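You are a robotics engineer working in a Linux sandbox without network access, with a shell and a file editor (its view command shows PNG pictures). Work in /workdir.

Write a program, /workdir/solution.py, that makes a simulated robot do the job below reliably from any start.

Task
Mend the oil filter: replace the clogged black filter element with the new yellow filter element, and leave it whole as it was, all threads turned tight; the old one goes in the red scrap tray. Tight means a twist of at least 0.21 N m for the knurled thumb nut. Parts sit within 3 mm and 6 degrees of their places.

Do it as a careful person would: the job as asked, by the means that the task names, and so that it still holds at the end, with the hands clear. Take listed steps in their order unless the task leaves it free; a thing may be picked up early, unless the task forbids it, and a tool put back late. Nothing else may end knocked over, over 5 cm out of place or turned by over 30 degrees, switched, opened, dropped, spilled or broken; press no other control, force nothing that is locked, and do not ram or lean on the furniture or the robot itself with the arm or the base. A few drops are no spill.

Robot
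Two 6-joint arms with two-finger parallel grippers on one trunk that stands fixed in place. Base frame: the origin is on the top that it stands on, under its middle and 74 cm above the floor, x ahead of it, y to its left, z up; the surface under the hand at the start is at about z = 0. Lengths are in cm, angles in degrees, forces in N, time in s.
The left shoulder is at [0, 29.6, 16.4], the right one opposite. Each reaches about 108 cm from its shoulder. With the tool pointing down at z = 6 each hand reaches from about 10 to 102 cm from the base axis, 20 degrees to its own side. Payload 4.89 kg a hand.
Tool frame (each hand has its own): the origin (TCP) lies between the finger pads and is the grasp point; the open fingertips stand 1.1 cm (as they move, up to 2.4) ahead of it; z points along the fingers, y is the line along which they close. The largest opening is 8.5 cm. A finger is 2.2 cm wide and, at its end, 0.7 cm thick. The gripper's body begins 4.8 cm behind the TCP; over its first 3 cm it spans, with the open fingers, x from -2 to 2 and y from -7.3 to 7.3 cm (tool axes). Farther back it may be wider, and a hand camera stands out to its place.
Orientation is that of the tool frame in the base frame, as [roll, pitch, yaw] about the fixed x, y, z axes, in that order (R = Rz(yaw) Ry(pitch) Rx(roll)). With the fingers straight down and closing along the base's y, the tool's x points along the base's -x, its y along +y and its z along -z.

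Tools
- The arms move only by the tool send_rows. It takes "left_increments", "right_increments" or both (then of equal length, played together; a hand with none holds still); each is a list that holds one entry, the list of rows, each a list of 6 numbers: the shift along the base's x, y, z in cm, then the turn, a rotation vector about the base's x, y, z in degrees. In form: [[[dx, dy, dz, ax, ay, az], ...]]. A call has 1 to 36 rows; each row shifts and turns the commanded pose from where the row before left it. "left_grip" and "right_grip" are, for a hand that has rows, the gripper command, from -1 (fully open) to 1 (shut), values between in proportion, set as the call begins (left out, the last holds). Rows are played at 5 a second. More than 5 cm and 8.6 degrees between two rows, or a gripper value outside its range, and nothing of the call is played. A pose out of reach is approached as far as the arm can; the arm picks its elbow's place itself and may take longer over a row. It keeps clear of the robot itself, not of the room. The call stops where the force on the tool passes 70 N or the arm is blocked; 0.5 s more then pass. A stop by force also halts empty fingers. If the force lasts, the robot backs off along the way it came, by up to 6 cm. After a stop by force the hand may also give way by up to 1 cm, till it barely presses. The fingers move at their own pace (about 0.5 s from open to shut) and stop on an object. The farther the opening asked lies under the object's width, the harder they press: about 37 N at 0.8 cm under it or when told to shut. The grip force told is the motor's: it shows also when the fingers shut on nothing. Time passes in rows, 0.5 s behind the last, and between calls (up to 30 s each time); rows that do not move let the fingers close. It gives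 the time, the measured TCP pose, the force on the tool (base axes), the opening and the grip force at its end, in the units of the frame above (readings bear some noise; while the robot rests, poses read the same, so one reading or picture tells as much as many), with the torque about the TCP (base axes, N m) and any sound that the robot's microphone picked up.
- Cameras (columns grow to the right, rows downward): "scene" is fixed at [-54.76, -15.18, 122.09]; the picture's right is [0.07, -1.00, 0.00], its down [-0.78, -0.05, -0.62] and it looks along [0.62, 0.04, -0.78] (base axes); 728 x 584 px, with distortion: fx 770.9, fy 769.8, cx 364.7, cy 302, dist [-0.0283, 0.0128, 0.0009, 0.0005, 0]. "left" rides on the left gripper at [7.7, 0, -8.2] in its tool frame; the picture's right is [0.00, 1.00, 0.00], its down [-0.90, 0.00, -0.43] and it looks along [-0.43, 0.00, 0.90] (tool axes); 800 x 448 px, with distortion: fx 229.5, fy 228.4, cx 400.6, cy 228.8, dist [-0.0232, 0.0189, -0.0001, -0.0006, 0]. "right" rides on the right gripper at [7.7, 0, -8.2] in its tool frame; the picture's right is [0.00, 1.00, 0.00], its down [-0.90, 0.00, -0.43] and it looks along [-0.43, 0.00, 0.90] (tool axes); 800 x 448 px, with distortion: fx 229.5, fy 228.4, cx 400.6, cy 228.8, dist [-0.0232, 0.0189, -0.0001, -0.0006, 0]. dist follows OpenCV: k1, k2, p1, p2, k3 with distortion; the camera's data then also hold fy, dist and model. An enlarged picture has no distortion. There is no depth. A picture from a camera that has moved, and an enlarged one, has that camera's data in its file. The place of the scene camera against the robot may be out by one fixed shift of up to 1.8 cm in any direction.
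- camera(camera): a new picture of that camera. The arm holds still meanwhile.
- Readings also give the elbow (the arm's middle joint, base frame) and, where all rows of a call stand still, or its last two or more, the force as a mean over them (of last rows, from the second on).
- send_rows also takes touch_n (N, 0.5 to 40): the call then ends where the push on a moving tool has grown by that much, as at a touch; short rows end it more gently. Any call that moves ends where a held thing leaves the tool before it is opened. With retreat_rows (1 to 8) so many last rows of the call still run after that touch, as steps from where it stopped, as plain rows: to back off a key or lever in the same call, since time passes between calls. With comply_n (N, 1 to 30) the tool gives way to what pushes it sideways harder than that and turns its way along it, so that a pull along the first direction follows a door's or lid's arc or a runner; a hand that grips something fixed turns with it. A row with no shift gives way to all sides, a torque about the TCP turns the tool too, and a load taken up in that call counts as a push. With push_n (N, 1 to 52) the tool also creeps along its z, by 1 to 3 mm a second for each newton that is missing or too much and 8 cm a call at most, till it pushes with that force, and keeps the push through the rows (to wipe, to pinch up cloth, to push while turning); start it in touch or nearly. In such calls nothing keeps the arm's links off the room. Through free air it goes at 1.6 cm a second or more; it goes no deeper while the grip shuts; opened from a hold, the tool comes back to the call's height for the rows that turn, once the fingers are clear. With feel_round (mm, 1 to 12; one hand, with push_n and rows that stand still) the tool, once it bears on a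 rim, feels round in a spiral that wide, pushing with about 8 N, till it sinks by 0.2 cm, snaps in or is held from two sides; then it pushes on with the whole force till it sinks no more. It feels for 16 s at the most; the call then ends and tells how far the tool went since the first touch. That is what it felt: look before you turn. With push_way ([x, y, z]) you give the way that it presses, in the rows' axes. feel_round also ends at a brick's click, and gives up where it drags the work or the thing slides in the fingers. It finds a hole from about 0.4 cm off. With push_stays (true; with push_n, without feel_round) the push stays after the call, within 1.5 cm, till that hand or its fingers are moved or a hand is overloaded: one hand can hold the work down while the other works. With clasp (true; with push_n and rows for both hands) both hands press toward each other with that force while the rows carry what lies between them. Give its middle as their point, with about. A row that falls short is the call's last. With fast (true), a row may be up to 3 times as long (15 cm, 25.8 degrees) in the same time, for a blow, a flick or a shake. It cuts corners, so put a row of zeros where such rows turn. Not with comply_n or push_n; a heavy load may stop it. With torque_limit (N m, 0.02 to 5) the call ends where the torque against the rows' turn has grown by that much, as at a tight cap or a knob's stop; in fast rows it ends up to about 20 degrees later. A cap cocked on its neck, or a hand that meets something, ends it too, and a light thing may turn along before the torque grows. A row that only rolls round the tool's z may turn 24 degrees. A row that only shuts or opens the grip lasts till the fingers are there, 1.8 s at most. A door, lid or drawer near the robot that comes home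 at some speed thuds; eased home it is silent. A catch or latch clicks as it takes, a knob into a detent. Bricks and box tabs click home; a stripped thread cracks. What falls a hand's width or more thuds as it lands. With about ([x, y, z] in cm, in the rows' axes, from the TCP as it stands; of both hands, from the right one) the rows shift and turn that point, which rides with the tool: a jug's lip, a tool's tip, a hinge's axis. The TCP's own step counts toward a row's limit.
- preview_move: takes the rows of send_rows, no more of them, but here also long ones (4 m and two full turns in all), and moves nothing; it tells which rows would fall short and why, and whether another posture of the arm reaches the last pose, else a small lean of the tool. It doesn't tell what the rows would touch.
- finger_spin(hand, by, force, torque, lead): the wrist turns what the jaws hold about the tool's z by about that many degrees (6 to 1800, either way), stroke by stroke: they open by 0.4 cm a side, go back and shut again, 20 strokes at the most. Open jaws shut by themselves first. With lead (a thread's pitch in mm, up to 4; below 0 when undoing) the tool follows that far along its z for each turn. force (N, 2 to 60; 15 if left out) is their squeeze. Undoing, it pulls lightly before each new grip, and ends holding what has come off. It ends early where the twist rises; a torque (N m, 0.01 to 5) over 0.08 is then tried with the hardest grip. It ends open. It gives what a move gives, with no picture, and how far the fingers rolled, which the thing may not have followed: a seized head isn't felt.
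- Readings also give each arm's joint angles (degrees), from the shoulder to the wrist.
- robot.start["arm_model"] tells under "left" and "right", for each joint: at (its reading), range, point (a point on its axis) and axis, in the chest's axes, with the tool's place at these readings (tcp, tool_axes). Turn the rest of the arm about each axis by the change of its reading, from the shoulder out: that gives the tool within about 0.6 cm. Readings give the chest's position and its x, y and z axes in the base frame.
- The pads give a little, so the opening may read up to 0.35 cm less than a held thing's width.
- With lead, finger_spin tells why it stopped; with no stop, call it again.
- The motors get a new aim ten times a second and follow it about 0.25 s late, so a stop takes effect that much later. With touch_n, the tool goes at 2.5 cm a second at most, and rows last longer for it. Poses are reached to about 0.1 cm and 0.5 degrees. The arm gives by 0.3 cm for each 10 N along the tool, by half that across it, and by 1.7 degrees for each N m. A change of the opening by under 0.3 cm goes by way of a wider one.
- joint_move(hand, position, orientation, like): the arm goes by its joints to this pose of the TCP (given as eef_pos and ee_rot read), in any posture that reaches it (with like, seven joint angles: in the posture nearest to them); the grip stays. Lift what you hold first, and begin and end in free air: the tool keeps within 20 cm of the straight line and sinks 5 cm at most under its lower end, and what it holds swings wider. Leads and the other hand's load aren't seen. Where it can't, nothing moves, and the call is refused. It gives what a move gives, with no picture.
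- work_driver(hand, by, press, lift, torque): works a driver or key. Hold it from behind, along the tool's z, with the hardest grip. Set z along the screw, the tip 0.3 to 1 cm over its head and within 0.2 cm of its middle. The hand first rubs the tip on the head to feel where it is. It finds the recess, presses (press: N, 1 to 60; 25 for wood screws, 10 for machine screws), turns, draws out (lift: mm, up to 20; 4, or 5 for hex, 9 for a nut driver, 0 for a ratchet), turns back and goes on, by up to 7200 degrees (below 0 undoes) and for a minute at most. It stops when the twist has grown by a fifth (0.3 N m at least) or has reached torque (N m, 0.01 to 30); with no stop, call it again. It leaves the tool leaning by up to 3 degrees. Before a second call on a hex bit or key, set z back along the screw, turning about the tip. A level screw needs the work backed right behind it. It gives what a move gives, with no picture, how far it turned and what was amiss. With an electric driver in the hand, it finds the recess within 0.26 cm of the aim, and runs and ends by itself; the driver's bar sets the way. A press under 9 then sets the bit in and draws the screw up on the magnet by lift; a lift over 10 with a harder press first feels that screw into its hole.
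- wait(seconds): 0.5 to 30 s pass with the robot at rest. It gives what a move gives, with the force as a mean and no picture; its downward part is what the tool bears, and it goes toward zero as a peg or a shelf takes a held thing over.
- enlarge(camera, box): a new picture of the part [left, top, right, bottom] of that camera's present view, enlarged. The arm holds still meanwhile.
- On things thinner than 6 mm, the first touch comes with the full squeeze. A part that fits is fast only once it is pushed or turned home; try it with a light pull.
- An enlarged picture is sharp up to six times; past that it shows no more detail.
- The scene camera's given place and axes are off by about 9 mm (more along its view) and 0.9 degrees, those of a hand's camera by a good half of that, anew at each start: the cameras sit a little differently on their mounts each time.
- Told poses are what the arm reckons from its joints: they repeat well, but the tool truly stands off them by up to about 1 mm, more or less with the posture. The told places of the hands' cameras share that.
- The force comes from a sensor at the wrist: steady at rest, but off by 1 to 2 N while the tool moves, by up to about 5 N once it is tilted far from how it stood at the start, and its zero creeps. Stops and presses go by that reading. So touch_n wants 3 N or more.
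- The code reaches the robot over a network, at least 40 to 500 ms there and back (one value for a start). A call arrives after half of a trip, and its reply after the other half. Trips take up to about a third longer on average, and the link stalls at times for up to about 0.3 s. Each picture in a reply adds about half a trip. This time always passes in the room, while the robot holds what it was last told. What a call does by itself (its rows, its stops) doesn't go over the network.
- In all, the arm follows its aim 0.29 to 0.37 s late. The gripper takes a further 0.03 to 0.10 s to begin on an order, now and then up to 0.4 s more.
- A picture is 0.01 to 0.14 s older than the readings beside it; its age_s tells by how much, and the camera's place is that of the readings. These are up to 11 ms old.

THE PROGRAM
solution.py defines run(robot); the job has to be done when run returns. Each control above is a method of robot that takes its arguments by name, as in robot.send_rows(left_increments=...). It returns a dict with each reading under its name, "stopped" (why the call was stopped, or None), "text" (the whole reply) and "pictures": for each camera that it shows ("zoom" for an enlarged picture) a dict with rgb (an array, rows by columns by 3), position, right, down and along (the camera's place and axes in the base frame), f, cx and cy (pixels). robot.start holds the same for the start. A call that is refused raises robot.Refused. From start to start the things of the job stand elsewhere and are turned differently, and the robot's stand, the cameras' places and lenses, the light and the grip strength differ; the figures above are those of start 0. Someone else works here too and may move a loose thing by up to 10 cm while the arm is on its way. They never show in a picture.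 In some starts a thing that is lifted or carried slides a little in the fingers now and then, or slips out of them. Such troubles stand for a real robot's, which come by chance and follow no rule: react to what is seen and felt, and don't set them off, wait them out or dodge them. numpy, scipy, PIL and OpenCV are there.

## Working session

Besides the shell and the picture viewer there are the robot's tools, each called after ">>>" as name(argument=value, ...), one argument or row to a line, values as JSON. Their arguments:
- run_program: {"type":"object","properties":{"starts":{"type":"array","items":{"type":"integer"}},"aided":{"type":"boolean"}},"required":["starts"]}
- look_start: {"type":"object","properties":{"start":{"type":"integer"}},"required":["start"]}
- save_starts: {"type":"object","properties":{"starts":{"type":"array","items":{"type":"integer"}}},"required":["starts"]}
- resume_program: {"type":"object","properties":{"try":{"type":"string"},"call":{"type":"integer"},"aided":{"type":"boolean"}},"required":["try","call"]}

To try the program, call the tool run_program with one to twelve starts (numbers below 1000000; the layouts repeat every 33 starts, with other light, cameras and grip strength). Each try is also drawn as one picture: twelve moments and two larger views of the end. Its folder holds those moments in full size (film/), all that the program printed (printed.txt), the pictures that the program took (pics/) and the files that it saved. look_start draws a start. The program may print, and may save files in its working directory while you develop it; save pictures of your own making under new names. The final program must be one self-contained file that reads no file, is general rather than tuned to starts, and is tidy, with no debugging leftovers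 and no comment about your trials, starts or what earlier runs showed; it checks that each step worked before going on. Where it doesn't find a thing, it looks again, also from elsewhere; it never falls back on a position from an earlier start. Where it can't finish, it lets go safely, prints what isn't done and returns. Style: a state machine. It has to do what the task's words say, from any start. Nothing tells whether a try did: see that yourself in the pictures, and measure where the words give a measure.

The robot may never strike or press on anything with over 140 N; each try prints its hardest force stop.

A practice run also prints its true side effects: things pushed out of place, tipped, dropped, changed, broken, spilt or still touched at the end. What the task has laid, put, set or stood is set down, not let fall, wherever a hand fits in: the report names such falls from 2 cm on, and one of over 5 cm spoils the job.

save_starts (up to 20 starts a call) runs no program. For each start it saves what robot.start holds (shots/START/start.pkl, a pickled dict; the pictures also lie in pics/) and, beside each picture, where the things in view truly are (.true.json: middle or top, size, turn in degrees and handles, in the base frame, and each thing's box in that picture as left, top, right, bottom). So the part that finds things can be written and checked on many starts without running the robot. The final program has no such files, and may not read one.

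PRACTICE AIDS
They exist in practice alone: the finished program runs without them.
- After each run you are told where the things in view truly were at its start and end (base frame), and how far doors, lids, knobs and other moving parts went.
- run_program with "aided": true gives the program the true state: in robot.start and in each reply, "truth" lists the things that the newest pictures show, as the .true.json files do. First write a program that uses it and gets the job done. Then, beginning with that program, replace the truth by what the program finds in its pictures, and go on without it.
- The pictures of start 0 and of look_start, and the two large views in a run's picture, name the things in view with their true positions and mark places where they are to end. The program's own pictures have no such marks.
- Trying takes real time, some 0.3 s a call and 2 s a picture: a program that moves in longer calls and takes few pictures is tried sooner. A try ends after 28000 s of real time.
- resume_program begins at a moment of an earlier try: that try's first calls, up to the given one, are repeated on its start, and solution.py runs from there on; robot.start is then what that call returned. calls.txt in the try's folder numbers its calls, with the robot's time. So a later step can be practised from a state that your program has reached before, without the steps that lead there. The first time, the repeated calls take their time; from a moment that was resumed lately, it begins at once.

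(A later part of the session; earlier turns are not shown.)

```bash
cd /workdir && cat src/20_hand.py src/30_see.py
```

```text
class Hand:
    """One arm: its moves, its readings and its camera.

    load is the part that it carries, and grasp the part's pose as seen from the hand.
    """

    def __init__(self, robot, name):
        self.robot, self.name = robot, name
        base = np.add(robot.start["arm_model"][name]["point"][0], robot.start["chest position"])
        self.links = Linkage(base, 1 if name == "right" else -1)
        self.reading = robot.start
        self.aim = self.measured()
        self.opening = FULL_OPEN
        self.resting = None
        self.mount = np.zeros(6)
        self.white = np.ones(3)
        self.load = None
        self.grasp = None

    def read(self, what):
        return np.array(self.reading[f"{self.name}_{what}"], float)

    def measured(self):
        axes = Rotation.from_euler("xyz", self.read("ee_rot"), degrees=True).as_matrix()
        return self.links.unwound(np.r_[self.read("eef_pos"), angles_of(axes)])

    def balls(self):
        return self.links.as_obstacle(self.aim)

    def play(self, poses, opening=None, pause=0, still=0, **options):
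        """Go through the poses; returns why the arm stopped short, or None.

        pause and still are rows at rest before and after the move.
        """
        poses = [self.aim] * pause + list(poses)
        poses = np.array([self.aim] + poses + poses[-1:] * still)
        if opening is not None:
            options[f"{self.name}_grip"] = 1 - 2 * opening / FULL_OPEN
            self.opening = opening or self.opening
        axes = axes_of(poses)
        turns = Rotation.from_matrix(axes[1:] @ axes[:-1].transpose(0, 2, 1)).as_rotvec(degrees=True)
        rows = np.hstack([np.diff(poses[:, :3], axis=0), turns]).round(6)
        for part in np.array_split(np.arange(len(rows)), -(-len(rows) // 36)):
            self.reading = self.robot.send_rows(**{f"{self.name}_increments": [rows[part].tolist()]}, **options)
            options.pop(f"{self.name}_grip", None)
            stopped = self.reading["stopped"]
            self.aim = poses[part[-1] + 1]
            if stopped or np.abs(self.measured() - self.aim)[:3].max() > 1.0:
                self.aim = self.measured()
                return stopped or "fell short"
        return None

    def follow(self, poses, **options):
        """Go through poses that have to be reached."""
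        stopped = self.play(poses, **options)
        if stopped:
            raise Trouble(f"the {self.name} arm stopped: {stopped}")

    def move(self, goal):
        self.follow(between(self.aim, goal, 3.0))

    def settle(self, goal, within=0.04):
        """Move to goal and trim off what the joints' friction leaves over."""
        self.move(goal)
        for _ in range(3):
            error = goal - self.measured()
            if np.abs(error[:2]).max() < within and np.abs(error[4:]).max() < 0.35:
                break
            self.move(self.aim + 0.9 * error)

    def feel(self, dz, force=4.0, step=0.5):
        """Move up or down till something is felt; returns whether it was."""
        return self.play(between(self.aim, raised(self.aim, dz), step), touch_n=force) is not None

    def open(self, opening):
        self.play([self.aim], opening=min(opening, FULL_OPEN))
        self.load = None

    def shut(self):
        self.play([self.aim], opening=0)
        self.opening = float(self.read("grip_width"))
        return self.opening

    def rest(self):
        """Stand still for a moment and take fresh readings."""
        self.reading = self.robot.wait(seconds=0.5)

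    def twist(self):
        """The torque about the vertical, as a mean of fresh readings."""
        torques = []
        for _ in range(3):
            self.rest()
            torques.append(self.read("ft_torque")[2])
        return float(np.mean(torques))

    def route(self, goal, obstacles):
        """A clear way to goal: straight if possible, else by one point in between."""
        start = self.aim

        def way(*points):
            legs = zip((start,) + points, points + (goal,))
            return np.vstack([between(a, b, 3.0) for a, b in legs])

        ends = self.links.clearance(np.array([start, goal]), self.opening, obstacles).min()
        enough = min(2.0, ends - 0.3)
        ways = [way()]
        spots = [(x, y) for x in range(14, 45, 6) for y in range(-36, 31, 6)]
        spots.sort(key=lambda xy: np.linalg.norm(xy - start[:2]) + np.linalg.norm(xy - goal[:2]))
        for xy in spots:
            middle = np.r_[xy, (start[2:] + goal[2:]) / 2]
            ways += [way(middle), way(np.r_[middle[:3], start[3:]], np.r_[middle[:3], goal[3:]])]
        best, best_clearance = None, min(0.0, enough)
        for poses in ways:
            clearance = self.links.clearance(poses, self.opening, obstacles).min()
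            if clearance > best_clearance:
                best, best_clearance = poses, clearance
            if clearance >= enough:
                break
        if best is None:
            raise Trouble(f"no clear way for the {self.name} arm")
        return best

    def note_grasp(self, p):
        """Note that the load is at pose p just now."""
        now = self.measured()
        axis = turn_of(p)[:, 2] @ turn_of(now)
        self.grasp = np.r_[(p[:3] - now[:3]) @ turn_of(now), np.degrees(np.arctan2(axis[0], axis[2]))]

    def load_pose(self):
        now = self.measured()
        return np.r_[now[:3] + turn_of(now) @ self.grasp[:3], now[3], now[4] + self.grasp[3], now[5]]

    def pose_for(self, p):
        """The hand's pose that brings its load to pose p."""
        goal = pose(p, p[2], p[3], wrap(p[4] - self.grasp[3]))
        goal[:3] -= turn_of(goal) @ self.grasp[:3]
        return goal

    def view(self):
        view = View(self.robot.camera(camera=self.name)["pictures"][self.name], self.mount, self.white)
        now, half = self.measured(), self.opening / 2 + 1.2
        fingers = np.array([[x, side * y, z] for side in (-1, 1)
                            for x, y, z in ((1.2, half, FINGER_TIP), (2, 7.5, -4.8), (-20, 7.5, -4.8))])
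        view.hide(now[:3] + fingers @ axes_of(now).T)
        if self.load:
            view.hide(np.vstack(self.load.shape.points(self.load_pose())))
        return view

    def close_view(self, shape, p):
        """An enlarged picture of a thing that is at about pose p."""
        whole = self.whole_view()
        pixels = whole.project(np.vstack(shape.points(p)))
        least = np.array([40, 36])
        half = np.maximum(np.ptp(pixels, axis=0) / 2 + 1.3 / whole.pixel_size(p), least)
        middle = np.clip((pixels.min(0) + pixels.max(0)) / 2, least, whole.size - least)
        box = np.clip(np.r_[middle - half, middle + half], 0, np.tile(whole.size, 2))
        reply = self.robot.enlarge(camera=self.name, box=[int(v) for v in box])
        return View(reply["pictures"]["zoom"], self.mount, self.white)

    def whole_view(self):
        """The geometry of the camera's present view, without a picture."""
        start, picture = self.robot.start, dict(self.robot.start["pictures"][self.name])
        then = Rotation.from_euler("xyz", start[f"{self.name}_ee_rot"], degrees=True).as_matrix()
        now = self.measured()
        turn = axes_of(now) @ then.T
        picture["position"] = now[:3] + turn @ (picture["position"] - np.array(start[f"{self.name}_eef_pos"]))
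        picture.update({axis: turn @ picture[axis] for axis in ("right", "down", "along")})
        return View(picture, self.mount, self.white)


class View:
    """A picture with its camera.

    mount corrects the camera's told shift and turn, and white is its colour cast.
    """

    def __init__(self, picture, mount, white):
        self.picture, self.white = picture, white
        self.size = np.array(picture["rgb"].shape[1::-1])
        told = np.array([picture["right"], picture["down"], picture["along"]], float)
        self.axes = Rotation.from_rotvec(mount[3:], degrees=True).as_matrix() @ told
        self.position = picture["position"] + mount[:3] @ told
        self.focal = np.array([picture["f"], picture.get("fy", picture["f"])])
        self.centre = np.array([picture["cx"], picture["cy"]])
        self.dist = np.array(picture.get("dist", np.zeros(5)), float)
        self.hidden = np.zeros(self.size[::-1], np.uint8)
        self.found = {}

    def hide(self, points):
        """Note that these points, and all between them, block the view."""
        cv2.fillConvexPoly(self.hidden, cv2.convexHull(np.round(self.project(points)).astype(np.int32)), 1)

    def project(self, points):
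        local = (np.asarray(points, float) - self.position) @ self.axes.T
        flat = np.clip(local[..., :2] / np.maximum(local[..., 2:], 0.1), -4, 4)
        x, y = flat[..., 0], flat[..., 1]
        k1, k2, p1, p2, k3 = self.dist
        r2 = x * x + y * y
        radial = 1 + r2 * (k1 + r2 * (k2 + r2 * k3))
        bent = np.stack([x * radial + 2 * p1 * x * y + p2 * (r2 + 2 * x * x),
                         y * radial + 2 * p2 * x * y + p1 * (r2 + 2 * y * y)], -1)
        return bent * self.focal + self.centre

    def rays(self, pixels):
        flat = (np.asarray(pixels, float).reshape(-1, 1, 2) - self.centre) / self.focal
        flat = cv2.undistortPoints(flat, np.eye(3), self.dist).reshape(-1, 2)
        return unit(np.c_[flat, np.ones(len(flat))] @ self.axes)

    def on_level(self, pixels, z):
        """The points at height z that show at these pixels."""
        rays = self.rays(pixels)
        return self.position + rays * ((z - self.position[2]) / np.minimum(rays[:, 2], -0.05))[:, None]

    def pixel_size(self, point):
        """How many cm a pixel spans at this point."""
        return max((point[:3] - self.position) @ self.axes[2], 1.0) / self.focal[0]

    def shades(self):
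        """The picture, smoothed and without its colour cast."""
        if "shades" not in self.found:
            blur = np.clip(self.focal[0] / 500, 0.5, 1.5)
            smooth = cv2.GaussianBlur(self.picture["rgb"].astype(np.float32), (0, 0), blur)
            self.found["shades"] = smooth / self.white.astype(np.float32)
        return self.found["shades"]

    def blobs(self, colour):
        """The contours of all patches of this colour."""
        if colour not in self.found:
            top = self.shades().max(2) + 6
            red, green, blue = np.moveaxis(self.shades(), 2, 0) / top
            mask = {"yellow": (green - blue > 0.2) & (red - green < 0.36) & (red - green > -0.1),
                    "blue": (blue - red > 0.3) & (blue - green > 0.19),
                    "red": (red - green > 0.24) & (green - blue < 0.16),
                    "black": (top < 0.5 * np.percentile(top, 85)) & (np.abs(red - blue - 0.12) < 0.16)}[colour]
            contours = cv2.findContours(mask.astype(np.uint8), cv2.RETR_EXTERNAL, cv2.CHAIN_APPROX_NONE)[0]
            self.found[colour] = [c[:, 0] for c in contours if len(c) >= 12]
        return self.found[colour]

    def is_bare(self, xy, radius):
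        """Whether the table shows neither colours nor edges round this place."""
        disc = np.zeros_like(self.hidden)
        rim = self.project(turned((radius, 0)) + (*xy[:2], 0))
        cv2.fillConvexPoly(disc, np.round(rim).astype(np.int32), 1)
        shown = disc > cv2.dilate(self.hidden, np.ones((7, 7), np.uint8))
        shades = cv2.GaussianBlur(self.shades(), (0, 0), 1)
        top = shades.max(2) + 6
        marked = (np.ptp(shades, axis=2) > 0.22 * top) | (np.hypot(*np.gradient(top)) > 0.07 * top)
        return marked[shown].sum() <= 0.015 * shown.sum()


def colour_cast(picture):
    """The colour that the grey table has in the picture's upper middle."""
    height, width = picture["rgb"].shape[:2]
    pixels = picture["rgb"][:height // 2, width // 4:-width // 4].reshape(-1, 3) + 1.0
    pixels = pixels[pixels.max(1) < 250]
    pixels = pixels[pixels.sum(1) >= np.median(pixels.sum(1))]
    return np.median(pixels / pixels.mean(1, keepdims=True), 0)


def turned(*profile):
    """Points on the rings (radius, height) of a round piece."""
    angles = np.linspace(0, 2 * np.pi, 48, endpoint=False)
    return np.vstack([np.c_[r * np.cos(angles), r * np.sin(angles), np.full(48, z)] for r, z in profile])


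def outward(sides):
    """The outward normals of an outline's sides."""
    return sides[:, ::-1] * (1, -1) / (np.linalg.norm(sides, axis=1, keepdims=True) + 1e-9)


def freedom(p, spread):
    """Steps by which pose p may well be off; spread gives them along its own axes, 0 for none."""
    steps = np.diag(np.array(spread, float))[np.array(spread) > 0]
    steps[:, :3] = Rotation.from_euler("z", p[3], degrees=True).apply(steps[:, :3])
    return steps


def soften(errors, scale):
    """Errors weighed so that those far beyond scale hardly count."""
    return np.sign(errors) * np.sqrt(np.log1p((errors / scale) ** 2))


class Shape:
    """How a thing looks: its colour, and convex pieces given as points about its middle."""

    def __init__(self, colour, *pieces):
        self.colour, self.pieces = colour, pieces

    def points(self, p):
        turn = turn_of(p)
        return [p[:3] + piece @ turn.T for piece in self.pieces]

    def outlines(self, view, p):
        pieces = [view.project(piece) for piece in self.points(p)]
        return [piece[cv2.convexHull(piece.astype(np.float32), returnPoints=False)[:, 0]] for piece in pieces]

    def distance(self, view, p, pixels):
        """How far (cm) the pixels lie outside the nearest outline that the thing has at pose p."""
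        distances = []
        for outline in self.outlines(view, p):
            normals = outward(np.roll(outline, -1, 0) - outline)
            distances.append((pixels @ normals.T - (outline * normals).sum(1)).max(1))
        distances = np.array(distances)
        return distances[np.abs(distances).argmin(0), np.arange(len(pixels))] * view.pixel_size(p)

    def adjust(self, view, p, free, rim, scale):
        """The pose near p, reached by steps of free, whose outline runs along the rim's pixels."""
        if len(rim) < 10:
            return p
        scale = max(scale, 0.6 * view.pixel_size(p))

        def errors(steps):
            return np.r_[soften(self.distance(view, p + (steps - 9) @ free, rim), scale), steps - 9]

        steps = least_squares(errors, np.full(len(free), 9.0), diff_step=2e-4, xtol=1e-4, ftol=1e-4, max_nfev=15).x
        return p + (steps - 9) @ free

    def rough_fit(self, view, p, spread, reach=1.5):
        """The pose near p whose outline runs round the thing's colour."""
        pixels = np.vstack([np.zeros((0, 2))] + view.blobs(self.colour))
        pixels = pixels[((pixels > 1) & (pixels < view.size - 2)).all(1)]
        for within in (reach, reach / 2, reach / 4):
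            rim = pixels[np.abs(self.distance(view, p, pixels)) < max(within, 2 * view.pixel_size(p))]
            p = self.adjust(view, p, freedom(p, spread), rim[::1 + len(rim) // 150], within / 3)
        return p

    def crossings(self, view, p, within):
        """Short lines of pixels across the outline at pose p, and how sharply the picture changes on them."""
        reach = np.ceil(max(within / view.pixel_size(p), 3.0))
        lines = []
        for outline in self.outlines(view, p):
            closed = np.vstack([outline, outline[:1]])
            length = np.r_[0, np.cumsum(np.linalg.norm(np.diff(closed, axis=0), axis=1))]
            marks = np.arange(0, length[-1], max(0.16 / view.pixel_size(p), 1.0))
            rim = np.stack([np.interp(marks, length, closed[:, axis]) for axis in (0, 1)], 1)
            normals = outward(np.roll(rim, -1, 0) - np.roll(rim, 1, 0))
            lines.append(rim[:, None] + np.arange(-reach, reach + 1)[:, None] * normals[:, None])
        lines = np.vstack(lines)
        shades = cv2.remap(view.shades(), lines.astype(np.float32), None, cv2.INTER_LINEAR,
                           borderMode=cv2.BORDER_REPLICATE)
        change = np.linalg.norm(np.gradient(shades, axis=1), axis=2) / (1.3 + 0.015 * shades.max(2))
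        return lines, np.where(change == ndimage.maximum_filter1d(change, 3, 1), change, 0)

    def sharp_rim(self, view, p, within):
        """The edge pixels close to the outline at pose p, and the share of the outline that has one."""
        lines, change = self.crossings(view, p, within)
        best = (change * np.hanning(change.shape[1])).argmax(1)
        rows = np.arange(len(lines))
        sharp = (change[rows, best] > 1) & (best > 0)
        return lines[rows, best][sharp], sharp.mean()

    def fine_fit(self, view, p, spread):
        """The pose near p whose outline runs along the most edges of the picture."""
        free = freedom(p, spread)
        draws = np.random.default_rng(0).normal(size=(4000, len(free)))
        for width, blur in ((1.0, 0.07), (0.5, 0.05), (0.2, 0.03)):
            lines, change = self.crossings(view, p, 1.2 * width)
            pixel, middle = view.pixel_size(p), change.shape[1] // 2
            merit = ndimage.maximum_filter1d(change ** 2 / (4 + change ** 2), int(2 * blur / pixel) | 1, 1)
            merit = ndimage.gaussian_filter1d(merit, blur / pixel, 1)
            merit[:, [0, -1]] = 0
            rim = lines[:, middle]
            shifts = np.array([self.distance(view, p, rim) - self.distance(view, p + 0.01 * step, rim)
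                               for step in free]) / (0.01 * pixel)
            columns = np.clip(np.round(width * draws @ shifts).astype(int) + middle, 0, 2 * middle)
            scores = merit[np.arange(len(rim)), columns].mean(1) - 0.004 * ((width * draws) ** 2).sum(1)
            p = p + width * draws[scores.argmax()] @ free
        for _ in range(2):
            p = self.adjust(view, p, free / 3, self.sharp_rim(view, p, 0.12)[0], 0.04)
        return p

    def support(self, view, p):
        """The share of the outline at pose p along which the picture shows an edge."""
        return self.sharp_rim(view, p, 0.08)[1]

    def likeness(self, view, p):
        """1 where the colour fills the outline at pose p and nothing round it, 0 where it doesn't show."""
        inside, colour = np.zeros((2,) + view.hidden.shape, np.uint8)
        area = 1.0
        for outline in self.outlines(view, p):
            cv2.fillConvexPoly(inside, np.round(outline * 16).astype(np.int32), 1, shift=4)
            area = max(area, cv2.contourArea(outline.astype(np.float32)))
        cv2.drawContours(colour, view.blobs(self.colour), -1, 1, cv2.FILLED)
        band = min(2 * int(np.sqrt(area) / 8) + 3, 61)
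        around = cv2.dilate(inside, np.ones((band, band), np.uint8)) - inside > view.hidden
        inside = inside > view.hidden
        return colour[inside].sum() / max(inside.sum(), area / 2) - colour[around].sum() / max(around.sum(), 1)

    def sightings(self, views, rests):
        """Poses at which the thing seems to show in the views, the likeliest first, each with its score.

        rests are the ways in which it may lie, as (height of its middle, yaw, pitch, spread of the yaw).
        """
        found = []
        for view in views:
            for blob in view.blobs(self.colour):
                for z, yaw, pitch, turn in rests:
                    p = pose(view.on_level((blob.min(0) + blob.max(0)) / 2, z)[0], z, yaw, pitch)
                    area = max(cv2.contourArea(o.astype(np.float32)) for o in self.outlines(view, p))
                    if np.hypot(*p[:2]) > 75 or not 0.3 < cv2.contourArea(blob) / area < 1.8:
                        continue
                    p = self.rough_fit(view, p, (2, 2, 0, turn, 0, 0))
                    scores = sorted(self.likeness(other, p) for other in views)
                    found.append((np.mean(scores[len(views) // 2:]), p))
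        return sorted(found, key=lambda sighting: -sighting[0])


SHOULDER = [(1.92 + np.cos(angle), 1.96 + np.sin(angle)) for angle in np.radians([0, 15, 30, 45, 60, 90])]
NUT_SHAPE = Shape("yellow", turned((1.56, -0.33), (1.56, 0.85)), turned((1.56, 0.85)))
HOUSING_SHAPE = Shape("blue", turned((2.92, -3.78), *SHOULDER), turned((1.25, 2.85), (1.25, 3.9)),
                      turned((1.25, 3.86)))
ELEMENT_PIECES = turned((2.14, -2.9), (2.15, 2.9)), turned((2.19, 2.74), (2.19, 2.9))
TRAY_SHAPE = Shape("red", np.array([[x, y, z] for x in (-6.5, 6.5) for y in (-7.5, 7.5) for z in (-1.4, 1.4)]))


def calibrate(shape, views, p, sway):
    """The camera's mount, and the place of a thing that stood still near pose p in all these views.

    sway tells how far the thing may be from p sideways.
    """
    loose = np.array([1, 1, 1, 0, 0, 0])
    fits = [shape.fine_fit(view, shape.rough_fit(view, p, loose), 0.3 * loose) for view in views]
    rims = [shape.sharp_rim(view, fit, 0.12)[0] for view, fit in zip(views, fits)]
    spread = np.array([0.5, 0.5, 0.5, 0.6, 0.6, 0.6, sway, sway])

    def outcome(change):
        mount, shift = np.split(change * spread, [6])
        return mount, p + np.r_[shift, 0, 0, 0, 0], [View(view.picture, mount, view.white) for view in views]

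    def errors(change, scale):
        _, place, corrected = outcome(change - 9)
        return np.concatenate([0.25 * soften(shape.distance(view, place, rim), scale)
                               for view, rim in zip(corrected, rims)] + [change - 9])

    change = np.full(8, 9.0)
    for scale in (0.5, 0.15, 0.04):
        change = least_squares(errors, change, args=(scale,), diff_step=1e-4, ftol=1e-5, max_nfev=20).x
    mount, place, corrected = outcome(change - 9)
    return mount, place, np.median([shape.support(view, place) for view in corrected])


def marks_in_space(first, second):
    """Where the marks lie that show in two views taken side by side."""
    greys = [cv2.cvtColor(view.picture["rgb"], cv2.COLOR_RGB2GRAY) for view in (first, second)]
    corners = cv2.goodFeaturesToTrack(cv2.GaussianBlur(greys[0], (0, 0), 1), 900, 0.004, 5)
    if corners is None:
        return np.zeros((0, 3))
    there = cv2.calcOpticalFlowPyrLK(*greys, corners, None, winSize=(13, 13), maxLevel=4)[0]
    back = cv2.calcOpticalFlowPyrLK(*greys[::-1], there, None, winSize=(13, 13), maxLevel=4)[0]
    rays, others = first.rays(corners), second.rays(there)
    normals = np.cross(rays, others)
    depths = (np.cross(second.position - first.position, others) * normals).sum(1) / ((normals ** 2).sum(1) + 1e-9)
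    points = first.position + depths[:, None] * rays
    miss = np.linalg.norm(second.project(points) - there[:, 0], axis=1)
    return points[(np.linalg.norm(back - corners, axis=2)[:, 0] < 0.5) & (miss < 1.5) & (depths > 10) & (depths < 80)]
```

```bash
cd /workdir && cat src/40_bench.py src/50_eyes.py
```

```text
TRAVEL_Z = 19.8
STUD_TIP = 13.2
PLATE_RADIUS = 8.6
TRAY_FLOOR = 0.4
TRAY_HALF = np.array([6.2, 7.2])
YAWS = np.arange(-180.0, 180.0, 15.0)
ROOMY = 2.0
FILTER, TABLE, HAND, LOST = "on the filter", "on the table", "in a hand", "not found"


class Part:
    """A part of the filter, and where it is thought to be.

    grip is how far above its middle the TCP takes it, and seat the height of its middle when fitted.
    least holds the support and the likeness that it must have in a picture to count as seen.
    """

    def __init__(self, name, shape, radius, height, grip, seat, least):
        self.name, self.shape, self.least = name, shape, least
        self.radius, self.height, self.grip, self.seat = radius, height, grip, seat
        self.opening = min(2 * radius + 2.4, FULL_OPEN)
        self.place, self.pose = FILTER, None

    def upright(self):
        return abs(self.pose[4]) < 20

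    def rests(self):
        """The ways in which it may lie on the table."""
        return [(self.height / 2, 0, 0, 0)] + [(self.radius, yaw, 90, 20) for yaw in range(0, 360, 45)]

    def balls(self):
        half = max(self.height / 2 - 0.6 * self.radius, 0) * turn_of(self.pose)[:, 2]
        return chain(self.pose[:3] - half, self.pose[:3] + half, self.radius + 0.2, 3)

    def grips(self, leans):
        """Poses at which a hand may take it."""
        if self.upright():
            return np.array([pose(self.pose, self.pose[2] + self.grip, yaw, lean) for lean in leans for yaw in YAWS])
        point = self.pose[:3] + self.height / 8 * turn_of(self.pose)[:, 2] + 0.7 * UP
        return np.array([pose(point, point[2], self.pose[3] + turn, lean)
                         for turn, lean in ((0, 45), (0, 60), (180, -30), (180, -45))])


class Bench:
    """What stands where, and how the arms get about among it."""

    def __init__(self, robot):
        self.right, self.left = Hand(robot, "right"), Hand(robot, "left")
        self.nut = Part("thumb nut", NUT_SHAPE, 1.6, 1.7, 1.65, 12.85, (0.7, 0.55))
        self.housing = Part("housing", HOUSING_SHAPE, 2.9, 7.8, 0.9, 8.1, (0.5, 0.55))
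        self.old = Part("old element", Shape("black", *ELEMENT_PIECES), 2.2, 5.8, 1.9, 7.1, (0.65, 0.2))
        self.new = Part("new element", Shape("yellow", *ELEMENT_PIECES), 2.2, 5.8, 1.9, 7.1, (0.65, 0.6))
        self.new.place = LOST
        self.parts = [self.nut, self.housing, self.old, self.new]
        self.stud = self.tray = None
        self.scenery = np.zeros((0, 4))
        self.taken_spots = []

    def other(self, hand):
        return self.left if hand is self.right else self.right

    def obstacles(self, skip=None):
        """All that stands on the table as balls, but for the part or the FILTER's column to skip."""
        balls = [MAST, self.scenery]
        balls += [part.balls() for part in self.parts if part.place == TABLE and part is not skip]
        if self.stud is not None:
            balls.append(np.c_[turned((6.0, 0.8))[::4] + (*self.stud, 0), np.full(12, 2.5)])
            if skip != FILTER:
                balls.append(chain((*self.stud, 3), (*self.stud, 10.7), 3.2, 4))
        if self.tray is not None:
            corners = TRAY_SHAPE.points(self.tray)[0][[1, 3, 7, 5]] - 1.0 * UP
            balls += [chain(a, b, 1.0, 7) for a, b in zip(corners, np.roll(corners, 1, 0))]
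        return np.vstack(balls)

    def stance(self, hand, goals, opening, skip=None, cost=0.0):
        """The best of the goals to come down to from above.

        Returns its clearance, the goal, and which way the other arm should face meanwhile.
        """
        other = self.other(hand)
        goals = hand.links.unwound(goals)
        tops = goals.copy()
        tops[:, 2] = np.maximum(tops[:, 2], TRAVEL_Z + 1)
        ways = np.linspace(goals, tops, 4).reshape(-1, 6)
        among_things = hand.links.clearance(ways, opening, self.obstacles(skip))
        moving = np.concatenate(hand.links.balls(ways, opening)[:3], 1)
        options = []
        for facing in (-45, -60, -75, -90) if other is self.left else (45, 60, 75, 90, -60, -75, -90):
            from_other = gap(moving, other.links.as_obstacle(other.links.rest_pose(facing)))
            clearance = np.minimum(among_things, from_other).reshape(4, -1).min(0)
            score = (np.minimum(clearance, ROOMY + 0.6) - cost - 0.001 * np.abs(goals[:, 3] - hand.aim[3])
                     - 0.4 * (facing != other.resting))
            best = score.argmax()
            options.append((score[best], clearance[best], goals[best], facing))
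        return max(options, key=lambda option: option[0])[1:]

    def hover(self, hand, goals, opening, skip=None, cost=0.0):
        """Go to above the best of the goals, and return that goal."""
        clearance, goal, facing = self.stance(hand, goals, opening, skip, cost)
        if clearance < -0.3:
            raise Trouble(f"no room for the {hand.name} hand")
        self.park(self.other(hand), facing)
        self.travel(hand, np.r_[goal[:2], max(goal[2], self.travel_height(hand, goal)), goal[3:]])
        return goal

    @staticmethod
    def travel_height(hand, p):
        """How high the hand must be, turned as at pose p, to pass over the filter with its load."""
        if not hand.load:
            return TRAVEL_Z
        reach = np.linalg.norm(hand.grasp[:3]) + np.hypot(hand.load.radius, hand.load.height / 2) * (abs(p[4]) > 5)
        return max(TRAVEL_Z, STUD_TIP + 1.5 + max(reach, hand.load.height / 2 - hand.grasp[2]))

    def travel(self, hand, goal):
        """Go to a pose that lies above all the work, by a clear way."""
        if hand.resting is not None:
            side = hand.links.side
            self.park(hand, side * float(np.clip(side * hand.links.facing(goal), 45, 75)))
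            hand.resting = None
        if goal[2] > hand.aim[2] + 0.3 and hand.aim[2] < TRAVEL_Z + 3:
            hand.move(raised(hand.aim, min(goal[2], TRAVEL_Z + 3) - hand.aim[2]))
        hand.follow(hand.route(goal, np.vstack([self.obstacles(), self.other(hand).balls()])))

    def park(self, hand, facing):
        """Fold the arm up over its own base, facing this way."""
        if hand.resting is None:
            side = hand.links.side
            first = side * float(np.clip(side * hand.links.facing(hand.aim), 45 if hand is self.left else -20, 75))
            self.travel(hand, hand.links.rest_pose(first))
            hand.resting = first
        if facing != hand.resting:
            facings = np.linspace(hand.resting, facing, int(abs(facing - hand.resting) / 6) + 2)[1:]
            hand.follow([hand.links.rest_pose(angle) for angle in facings])
            hand.resting = facing

    @staticmethod
    def set_downs(hand, xy, z):
        """Poses at which the hand's load stands upright with its middle at this place."""
        return np.array([hand.pose_for(pose(xy, z, yaw)) for yaw in YAWS])

    def free_spot(self, hand):
        """A roomy place near the filter where the hand can set its load down and the right hand can take it."""
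        part = hand.load
        things = np.vstack([self.obstacles()] + [[*arm.links.base[:2], 0, 9] for arm in (self.left, self.right)]
                           + [[*self.stud, 0, PLATE_RADIUS], [*self.tray[:2], 0, TRAY_HALF[1]]]
                           + [[*xy, 0, 2] for xy in self.taken_spots])
        things = things[things[:, 2] < 16]
        spots = np.mgrid[2:56:2.0, -36:30:2.0].reshape(2, -1).T
        room = (cdist(spots, things[:, :2]) - things[:, 3]).min(1) - part.radius
        cost = apart(spots, self.stud) + 2.5 * np.maximum(5 - room, 0)
        for least in (ROOMY + 0.5, 0.8):
            for xy in spots[np.argsort(cost)][room[np.argsort(cost)] > 1.2][:120]:
                retakes = np.array([pose(xy, part.height / 2 + part.grip, yaw) for yaw in YAWS])
                if (self.stance(self.right, retakes, part.opening)[0] > least
                        and self.stance(hand, self.set_downs(hand, xy, part.height / 2), part.opening)[0] > least - 1):
                    return xy
        raise Trouble(f"no free place for the {part.name}")

    def in_tray(self, part):
        inward = (part.pose[:3] - self.tray[:3]) @ turn_of(self.tray)
        return part.place == TABLE and (np.abs(inward[:2]) < TRAY_HALF - 1.5).all()


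STATIONS = ((32, -22), (22, -6), (34, 4))
LOOKOUTS = ((22, -6, 0), (30, -22, 0), (34, 6, 0), (30, -12, 180), (24, 8, 180), (20, -14, 90), (24, 0, -90),
            (28, -26, 90), (34, -4, 90))
LOOKOUT_Z = 40.0
TRAY_RESTS = [(1.4, yaw, 0, 25) for yaw in (0, 45, 90, 135)]


class Lookout(Bench):
    """Finds the things on the bench and keeps track of them."""

    def views_from_everywhere(self, hand):
        """The view from where the hand is, then from one lookout after the other."""
        yield hand.view()
        for x, y, yaw in LOOKOUTS:
            goals = np.array([pose((x, y), LOOKOUT_Z, yaw + turn) for turn in (0, -30, 30)])
            if self.stance(hand, goals, hand.opening)[0] > 1:
                self.hover(hand, goals, hand.opening, cost=np.array([0, 0.2, 0.2]))
                yield hand.view()

    def examine(self, hand, part, guesses=None):
        """Look closely for the part at one of these poses; notes its pose and returns whether it shows."""
        guesses = [part.pose] if guesses is None else guesses
        view = hand.close_view(part.shape, guesses[0])
        fits = []
        for guess in guesses:
            if guess[2] > 5:
                spread = np.array([0.25, 0.25, 0.4, 0, 0, 0])
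            else:
                spread = np.array([0.5, 0.5, 0, 8 * (abs(guess[4]) > 45), 0, 0])
            for start in (guess, part.shape.rough_fit(view, guess, 3 * spread)):
                fit = part.shape.fine_fit(view, start, spread)
                fits.append((part.shape.support(view, fit), part.shape.likeness(view, fit), fit))
        support, likeness, fit = max(fits, key=lambda entry: entry[0] + entry[1] / 2)
        if support < part.least[0] or likeness < part.least[1]:
            return False
        part.pose = fit
        return True

    def on_stud(self, hand, part):
        """Look whether the part is on the stud, and note it if so."""
        heights = part.seat + np.array([0.6, 0, 1.2] if part is self.nut else [1.1, 0, 2.2])
        if self.examine(hand, part, [pose(self.stud, z, 0) for z in heights]) and apart(part.pose, self.stud) < 0.9:
            part.place = FILTER
            return True
        return False

    def hidden_by_scenery(self, view, p):
        """Whether what shows at pose p is really a part of the scenery, such as a drawing on the leaflet."""
        sight = chain(view.position, p[:3], 0, 40)[None]
        return gap(sight, self.scenery)[0] < 0.3

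    def find(self, hand, part):
        """Look for a part that is not where it was."""
        part.place = LOST
        near_stud = part.pose is not None and apart(part.pose, self.stud) < 5
        for view in self.views_from_everywhere(hand):
            if near_stud and self.on_stud(hand, part):
                return
            tried = []
            for score, p in part.shape.sightings([view], part.rests()):
                if score < 0.4 or len(tried) == 3:
                    break
                if any(apart(p, earlier) < 3 for earlier in tried) or self.hidden_by_scenery(view, p):
                    continue
                tried.append(p)
                if self.examine(hand, part, [p] + [pose(p, *rest[:3]) for rest in part.rests()]):
                    part.place = TABLE
                    return
        raise Trouble(f"the {part.name} is nowhere to be seen")

    def find_tray(self, hand):
        for view in self.views_from_everywhere(hand):
            sightings = TRAY_SHAPE.sightings([view], TRAY_RESTS)
            if self.tray is not None:
                again = TRAY_SHAPE.rough_fit(view, self.tray, (2, 2, 0, 10, 0, 0))
                sightings.append((TRAY_SHAPE.likeness(view, again) + 0.02, again))
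            score, tray = max(sightings, key=lambda sighting: sighting[0], default=(0, None))
            if score > 0.8:
                self.tray = tray
                return
        raise Trouble("the scrap tray is nowhere to be seen")

    def measure_grasp(self, hand):
        """See how the load sits in the fingers."""
        part, expected = hand.load, hand.load_pose()
        view = hand.close_view(part.shape, expected)
        for guess in [expected] + [expected + (0, 0, dz, 0, tilt, 0) for dz in (-0.9, 0, -1.8) for tilt in (0, -12, 12)]:
            fit = part.shape.fine_fit(view, guess, (0.25, 0.1, 0.4, 0, 4, 0))
            if abs(fit[4] - expected[4]) < 2.5:
                fit = part.shape.fine_fit(view, np.r_[fit[:4], expected[4:]], (0.1, 0.06, 0.1, 0, 0, 0))
            if part.shape.support(view, fit) > part.least[0] and part.shape.likeness(view, fit) > part.least[1]:
                hand.note_grasp(fit)
                return True
        if hand.read("grip_width") < 2 * part.radius - 0.8:
            raise Trouble(f"the {part.name} has slipped out")
        return False

    def survey(self):
        """Find the filter, the tray and the new element, and map whatever else stands up from the table."""
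        hand, views = self.right, []
        self.park(self.left, -60)
        for xy in STATIONS:
            self.travel(hand, pose(xy, LOOKOUT_Z, 0))
            views.append(hand.view())
            hand.move(hand.aim + (0, 4, 0, 0, 0, 0))
            views.append(hand.view())
        hand.white = colour_cast(views[2].picture)
        views = [View(view.picture, hand.mount, hand.white) for view in views]
        self.stud = self.find_filter(hand, views)
        for part in (self.nut, self.housing, self.old):
            part.pose = pose(self.stud, part.seat, 0)
        marks = np.vstack([marks_in_space(*pair) for pair in zip(views[::2], views[1::2])])
        self.map_scenery(marks[apart(marks, self.stud) > PLATE_RADIUS + 1])
        score, self.tray = max(TRAY_SHAPE.sightings(views, TRAY_RESTS), key=lambda s: s[0], default=(0, None))
        if score < 0.6:
            self.tray = None
            self.find_tray(hand)
        for score, p in self.new.shape.sightings(views, self.new.rests()[:1])[:1]:
            if score > 0.5:
                self.new.place, self.new.pose = TABLE, p
        if self.new.place == LOST:
            self.find(hand, self.new)

    def find_filter(self, hand, views):
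        """Where the filter stands: the place at which both its housing and its nut show."""
        rests = [(self.housing.seat, 0, 0, 0)]
        for score, p in HOUSING_SHAPE.sightings(views, rests)[:1]:
            if score > 0.55:
                return p[:2]
        for view in self.views_from_everywhere(hand):
            for score, p in HOUSING_SHAPE.sightings([view], rests)[:2]:
                if score > 0.45 and self.examine(hand, self.nut, [pose(p, self.nut.seat, 0)]):
                    return self.nut.pose[:2]
        raise Trouble("the filter is nowhere to be seen")

    def map_scenery(self, marks):
        """Keep the marks that belong to something big, as balls."""
        marks = marks[(marks[:, 2] > 2.0) & (marks[:, 2] < 35)]
        robot = np.vstack([MAST, self.left.balls(), self.right.balls()])
        marks = marks[gap(np.c_[marks, np.zeros(len(marks))][:, None], robot) > 3]
        cells = np.unique(np.round(marks / 2.5).astype(int), axis=0, return_index=True)[1]
        marks = marks[cells]
        labels = connected_components(cdist(marks, marks) < 3.6)[1]
        marks = marks[np.bincount(labels)[labels] >= 25] if len(marks) else marks
        self.scenery = np.c_[marks, np.full(len(marks), 1.6)]

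    def views_round_nut(self, hand):
        """Close views of the nut on the filter from all sides and two heights."""
        views = []
        facing = hand.links.facing(pose(self.stud, TRAVEL_Z, 0))
        for turn, z, aside in ((140, 24, 3), (50, 18.5, 0), (-50, 24, -3), (-140, 18.5, 0)):
            goals = np.array([pose(self.stud, z, yaw) for yaw in YAWS])
            goals[:, :2] += aside * axes_of(goals)[:, :2, 1]
            goal = self.hover(hand, goals, hand.opening, cost=0.01 * np.abs(wrap(YAWS - facing - turn)))
            hand.move(goal)
            if not views:
                hand.white = colour_cast(hand.view().picture)
            views.append(hand.close_view(NUT_SHAPE, self.nut.pose))
        return views

    def learn_camera(self, hand, views, sway):
        """Work out from views of the nut how the hand's camera really sits."""
        mount, place, support = calibrate(NUT_SHAPE, views, pose(self.stud, self.nut.seat, 0), sway)
        if support < 0.7:
            raise Trouble(f"the {hand.name} camera's views of the nut do not agree")
        hand.mount = mount
        return place[:2]
```

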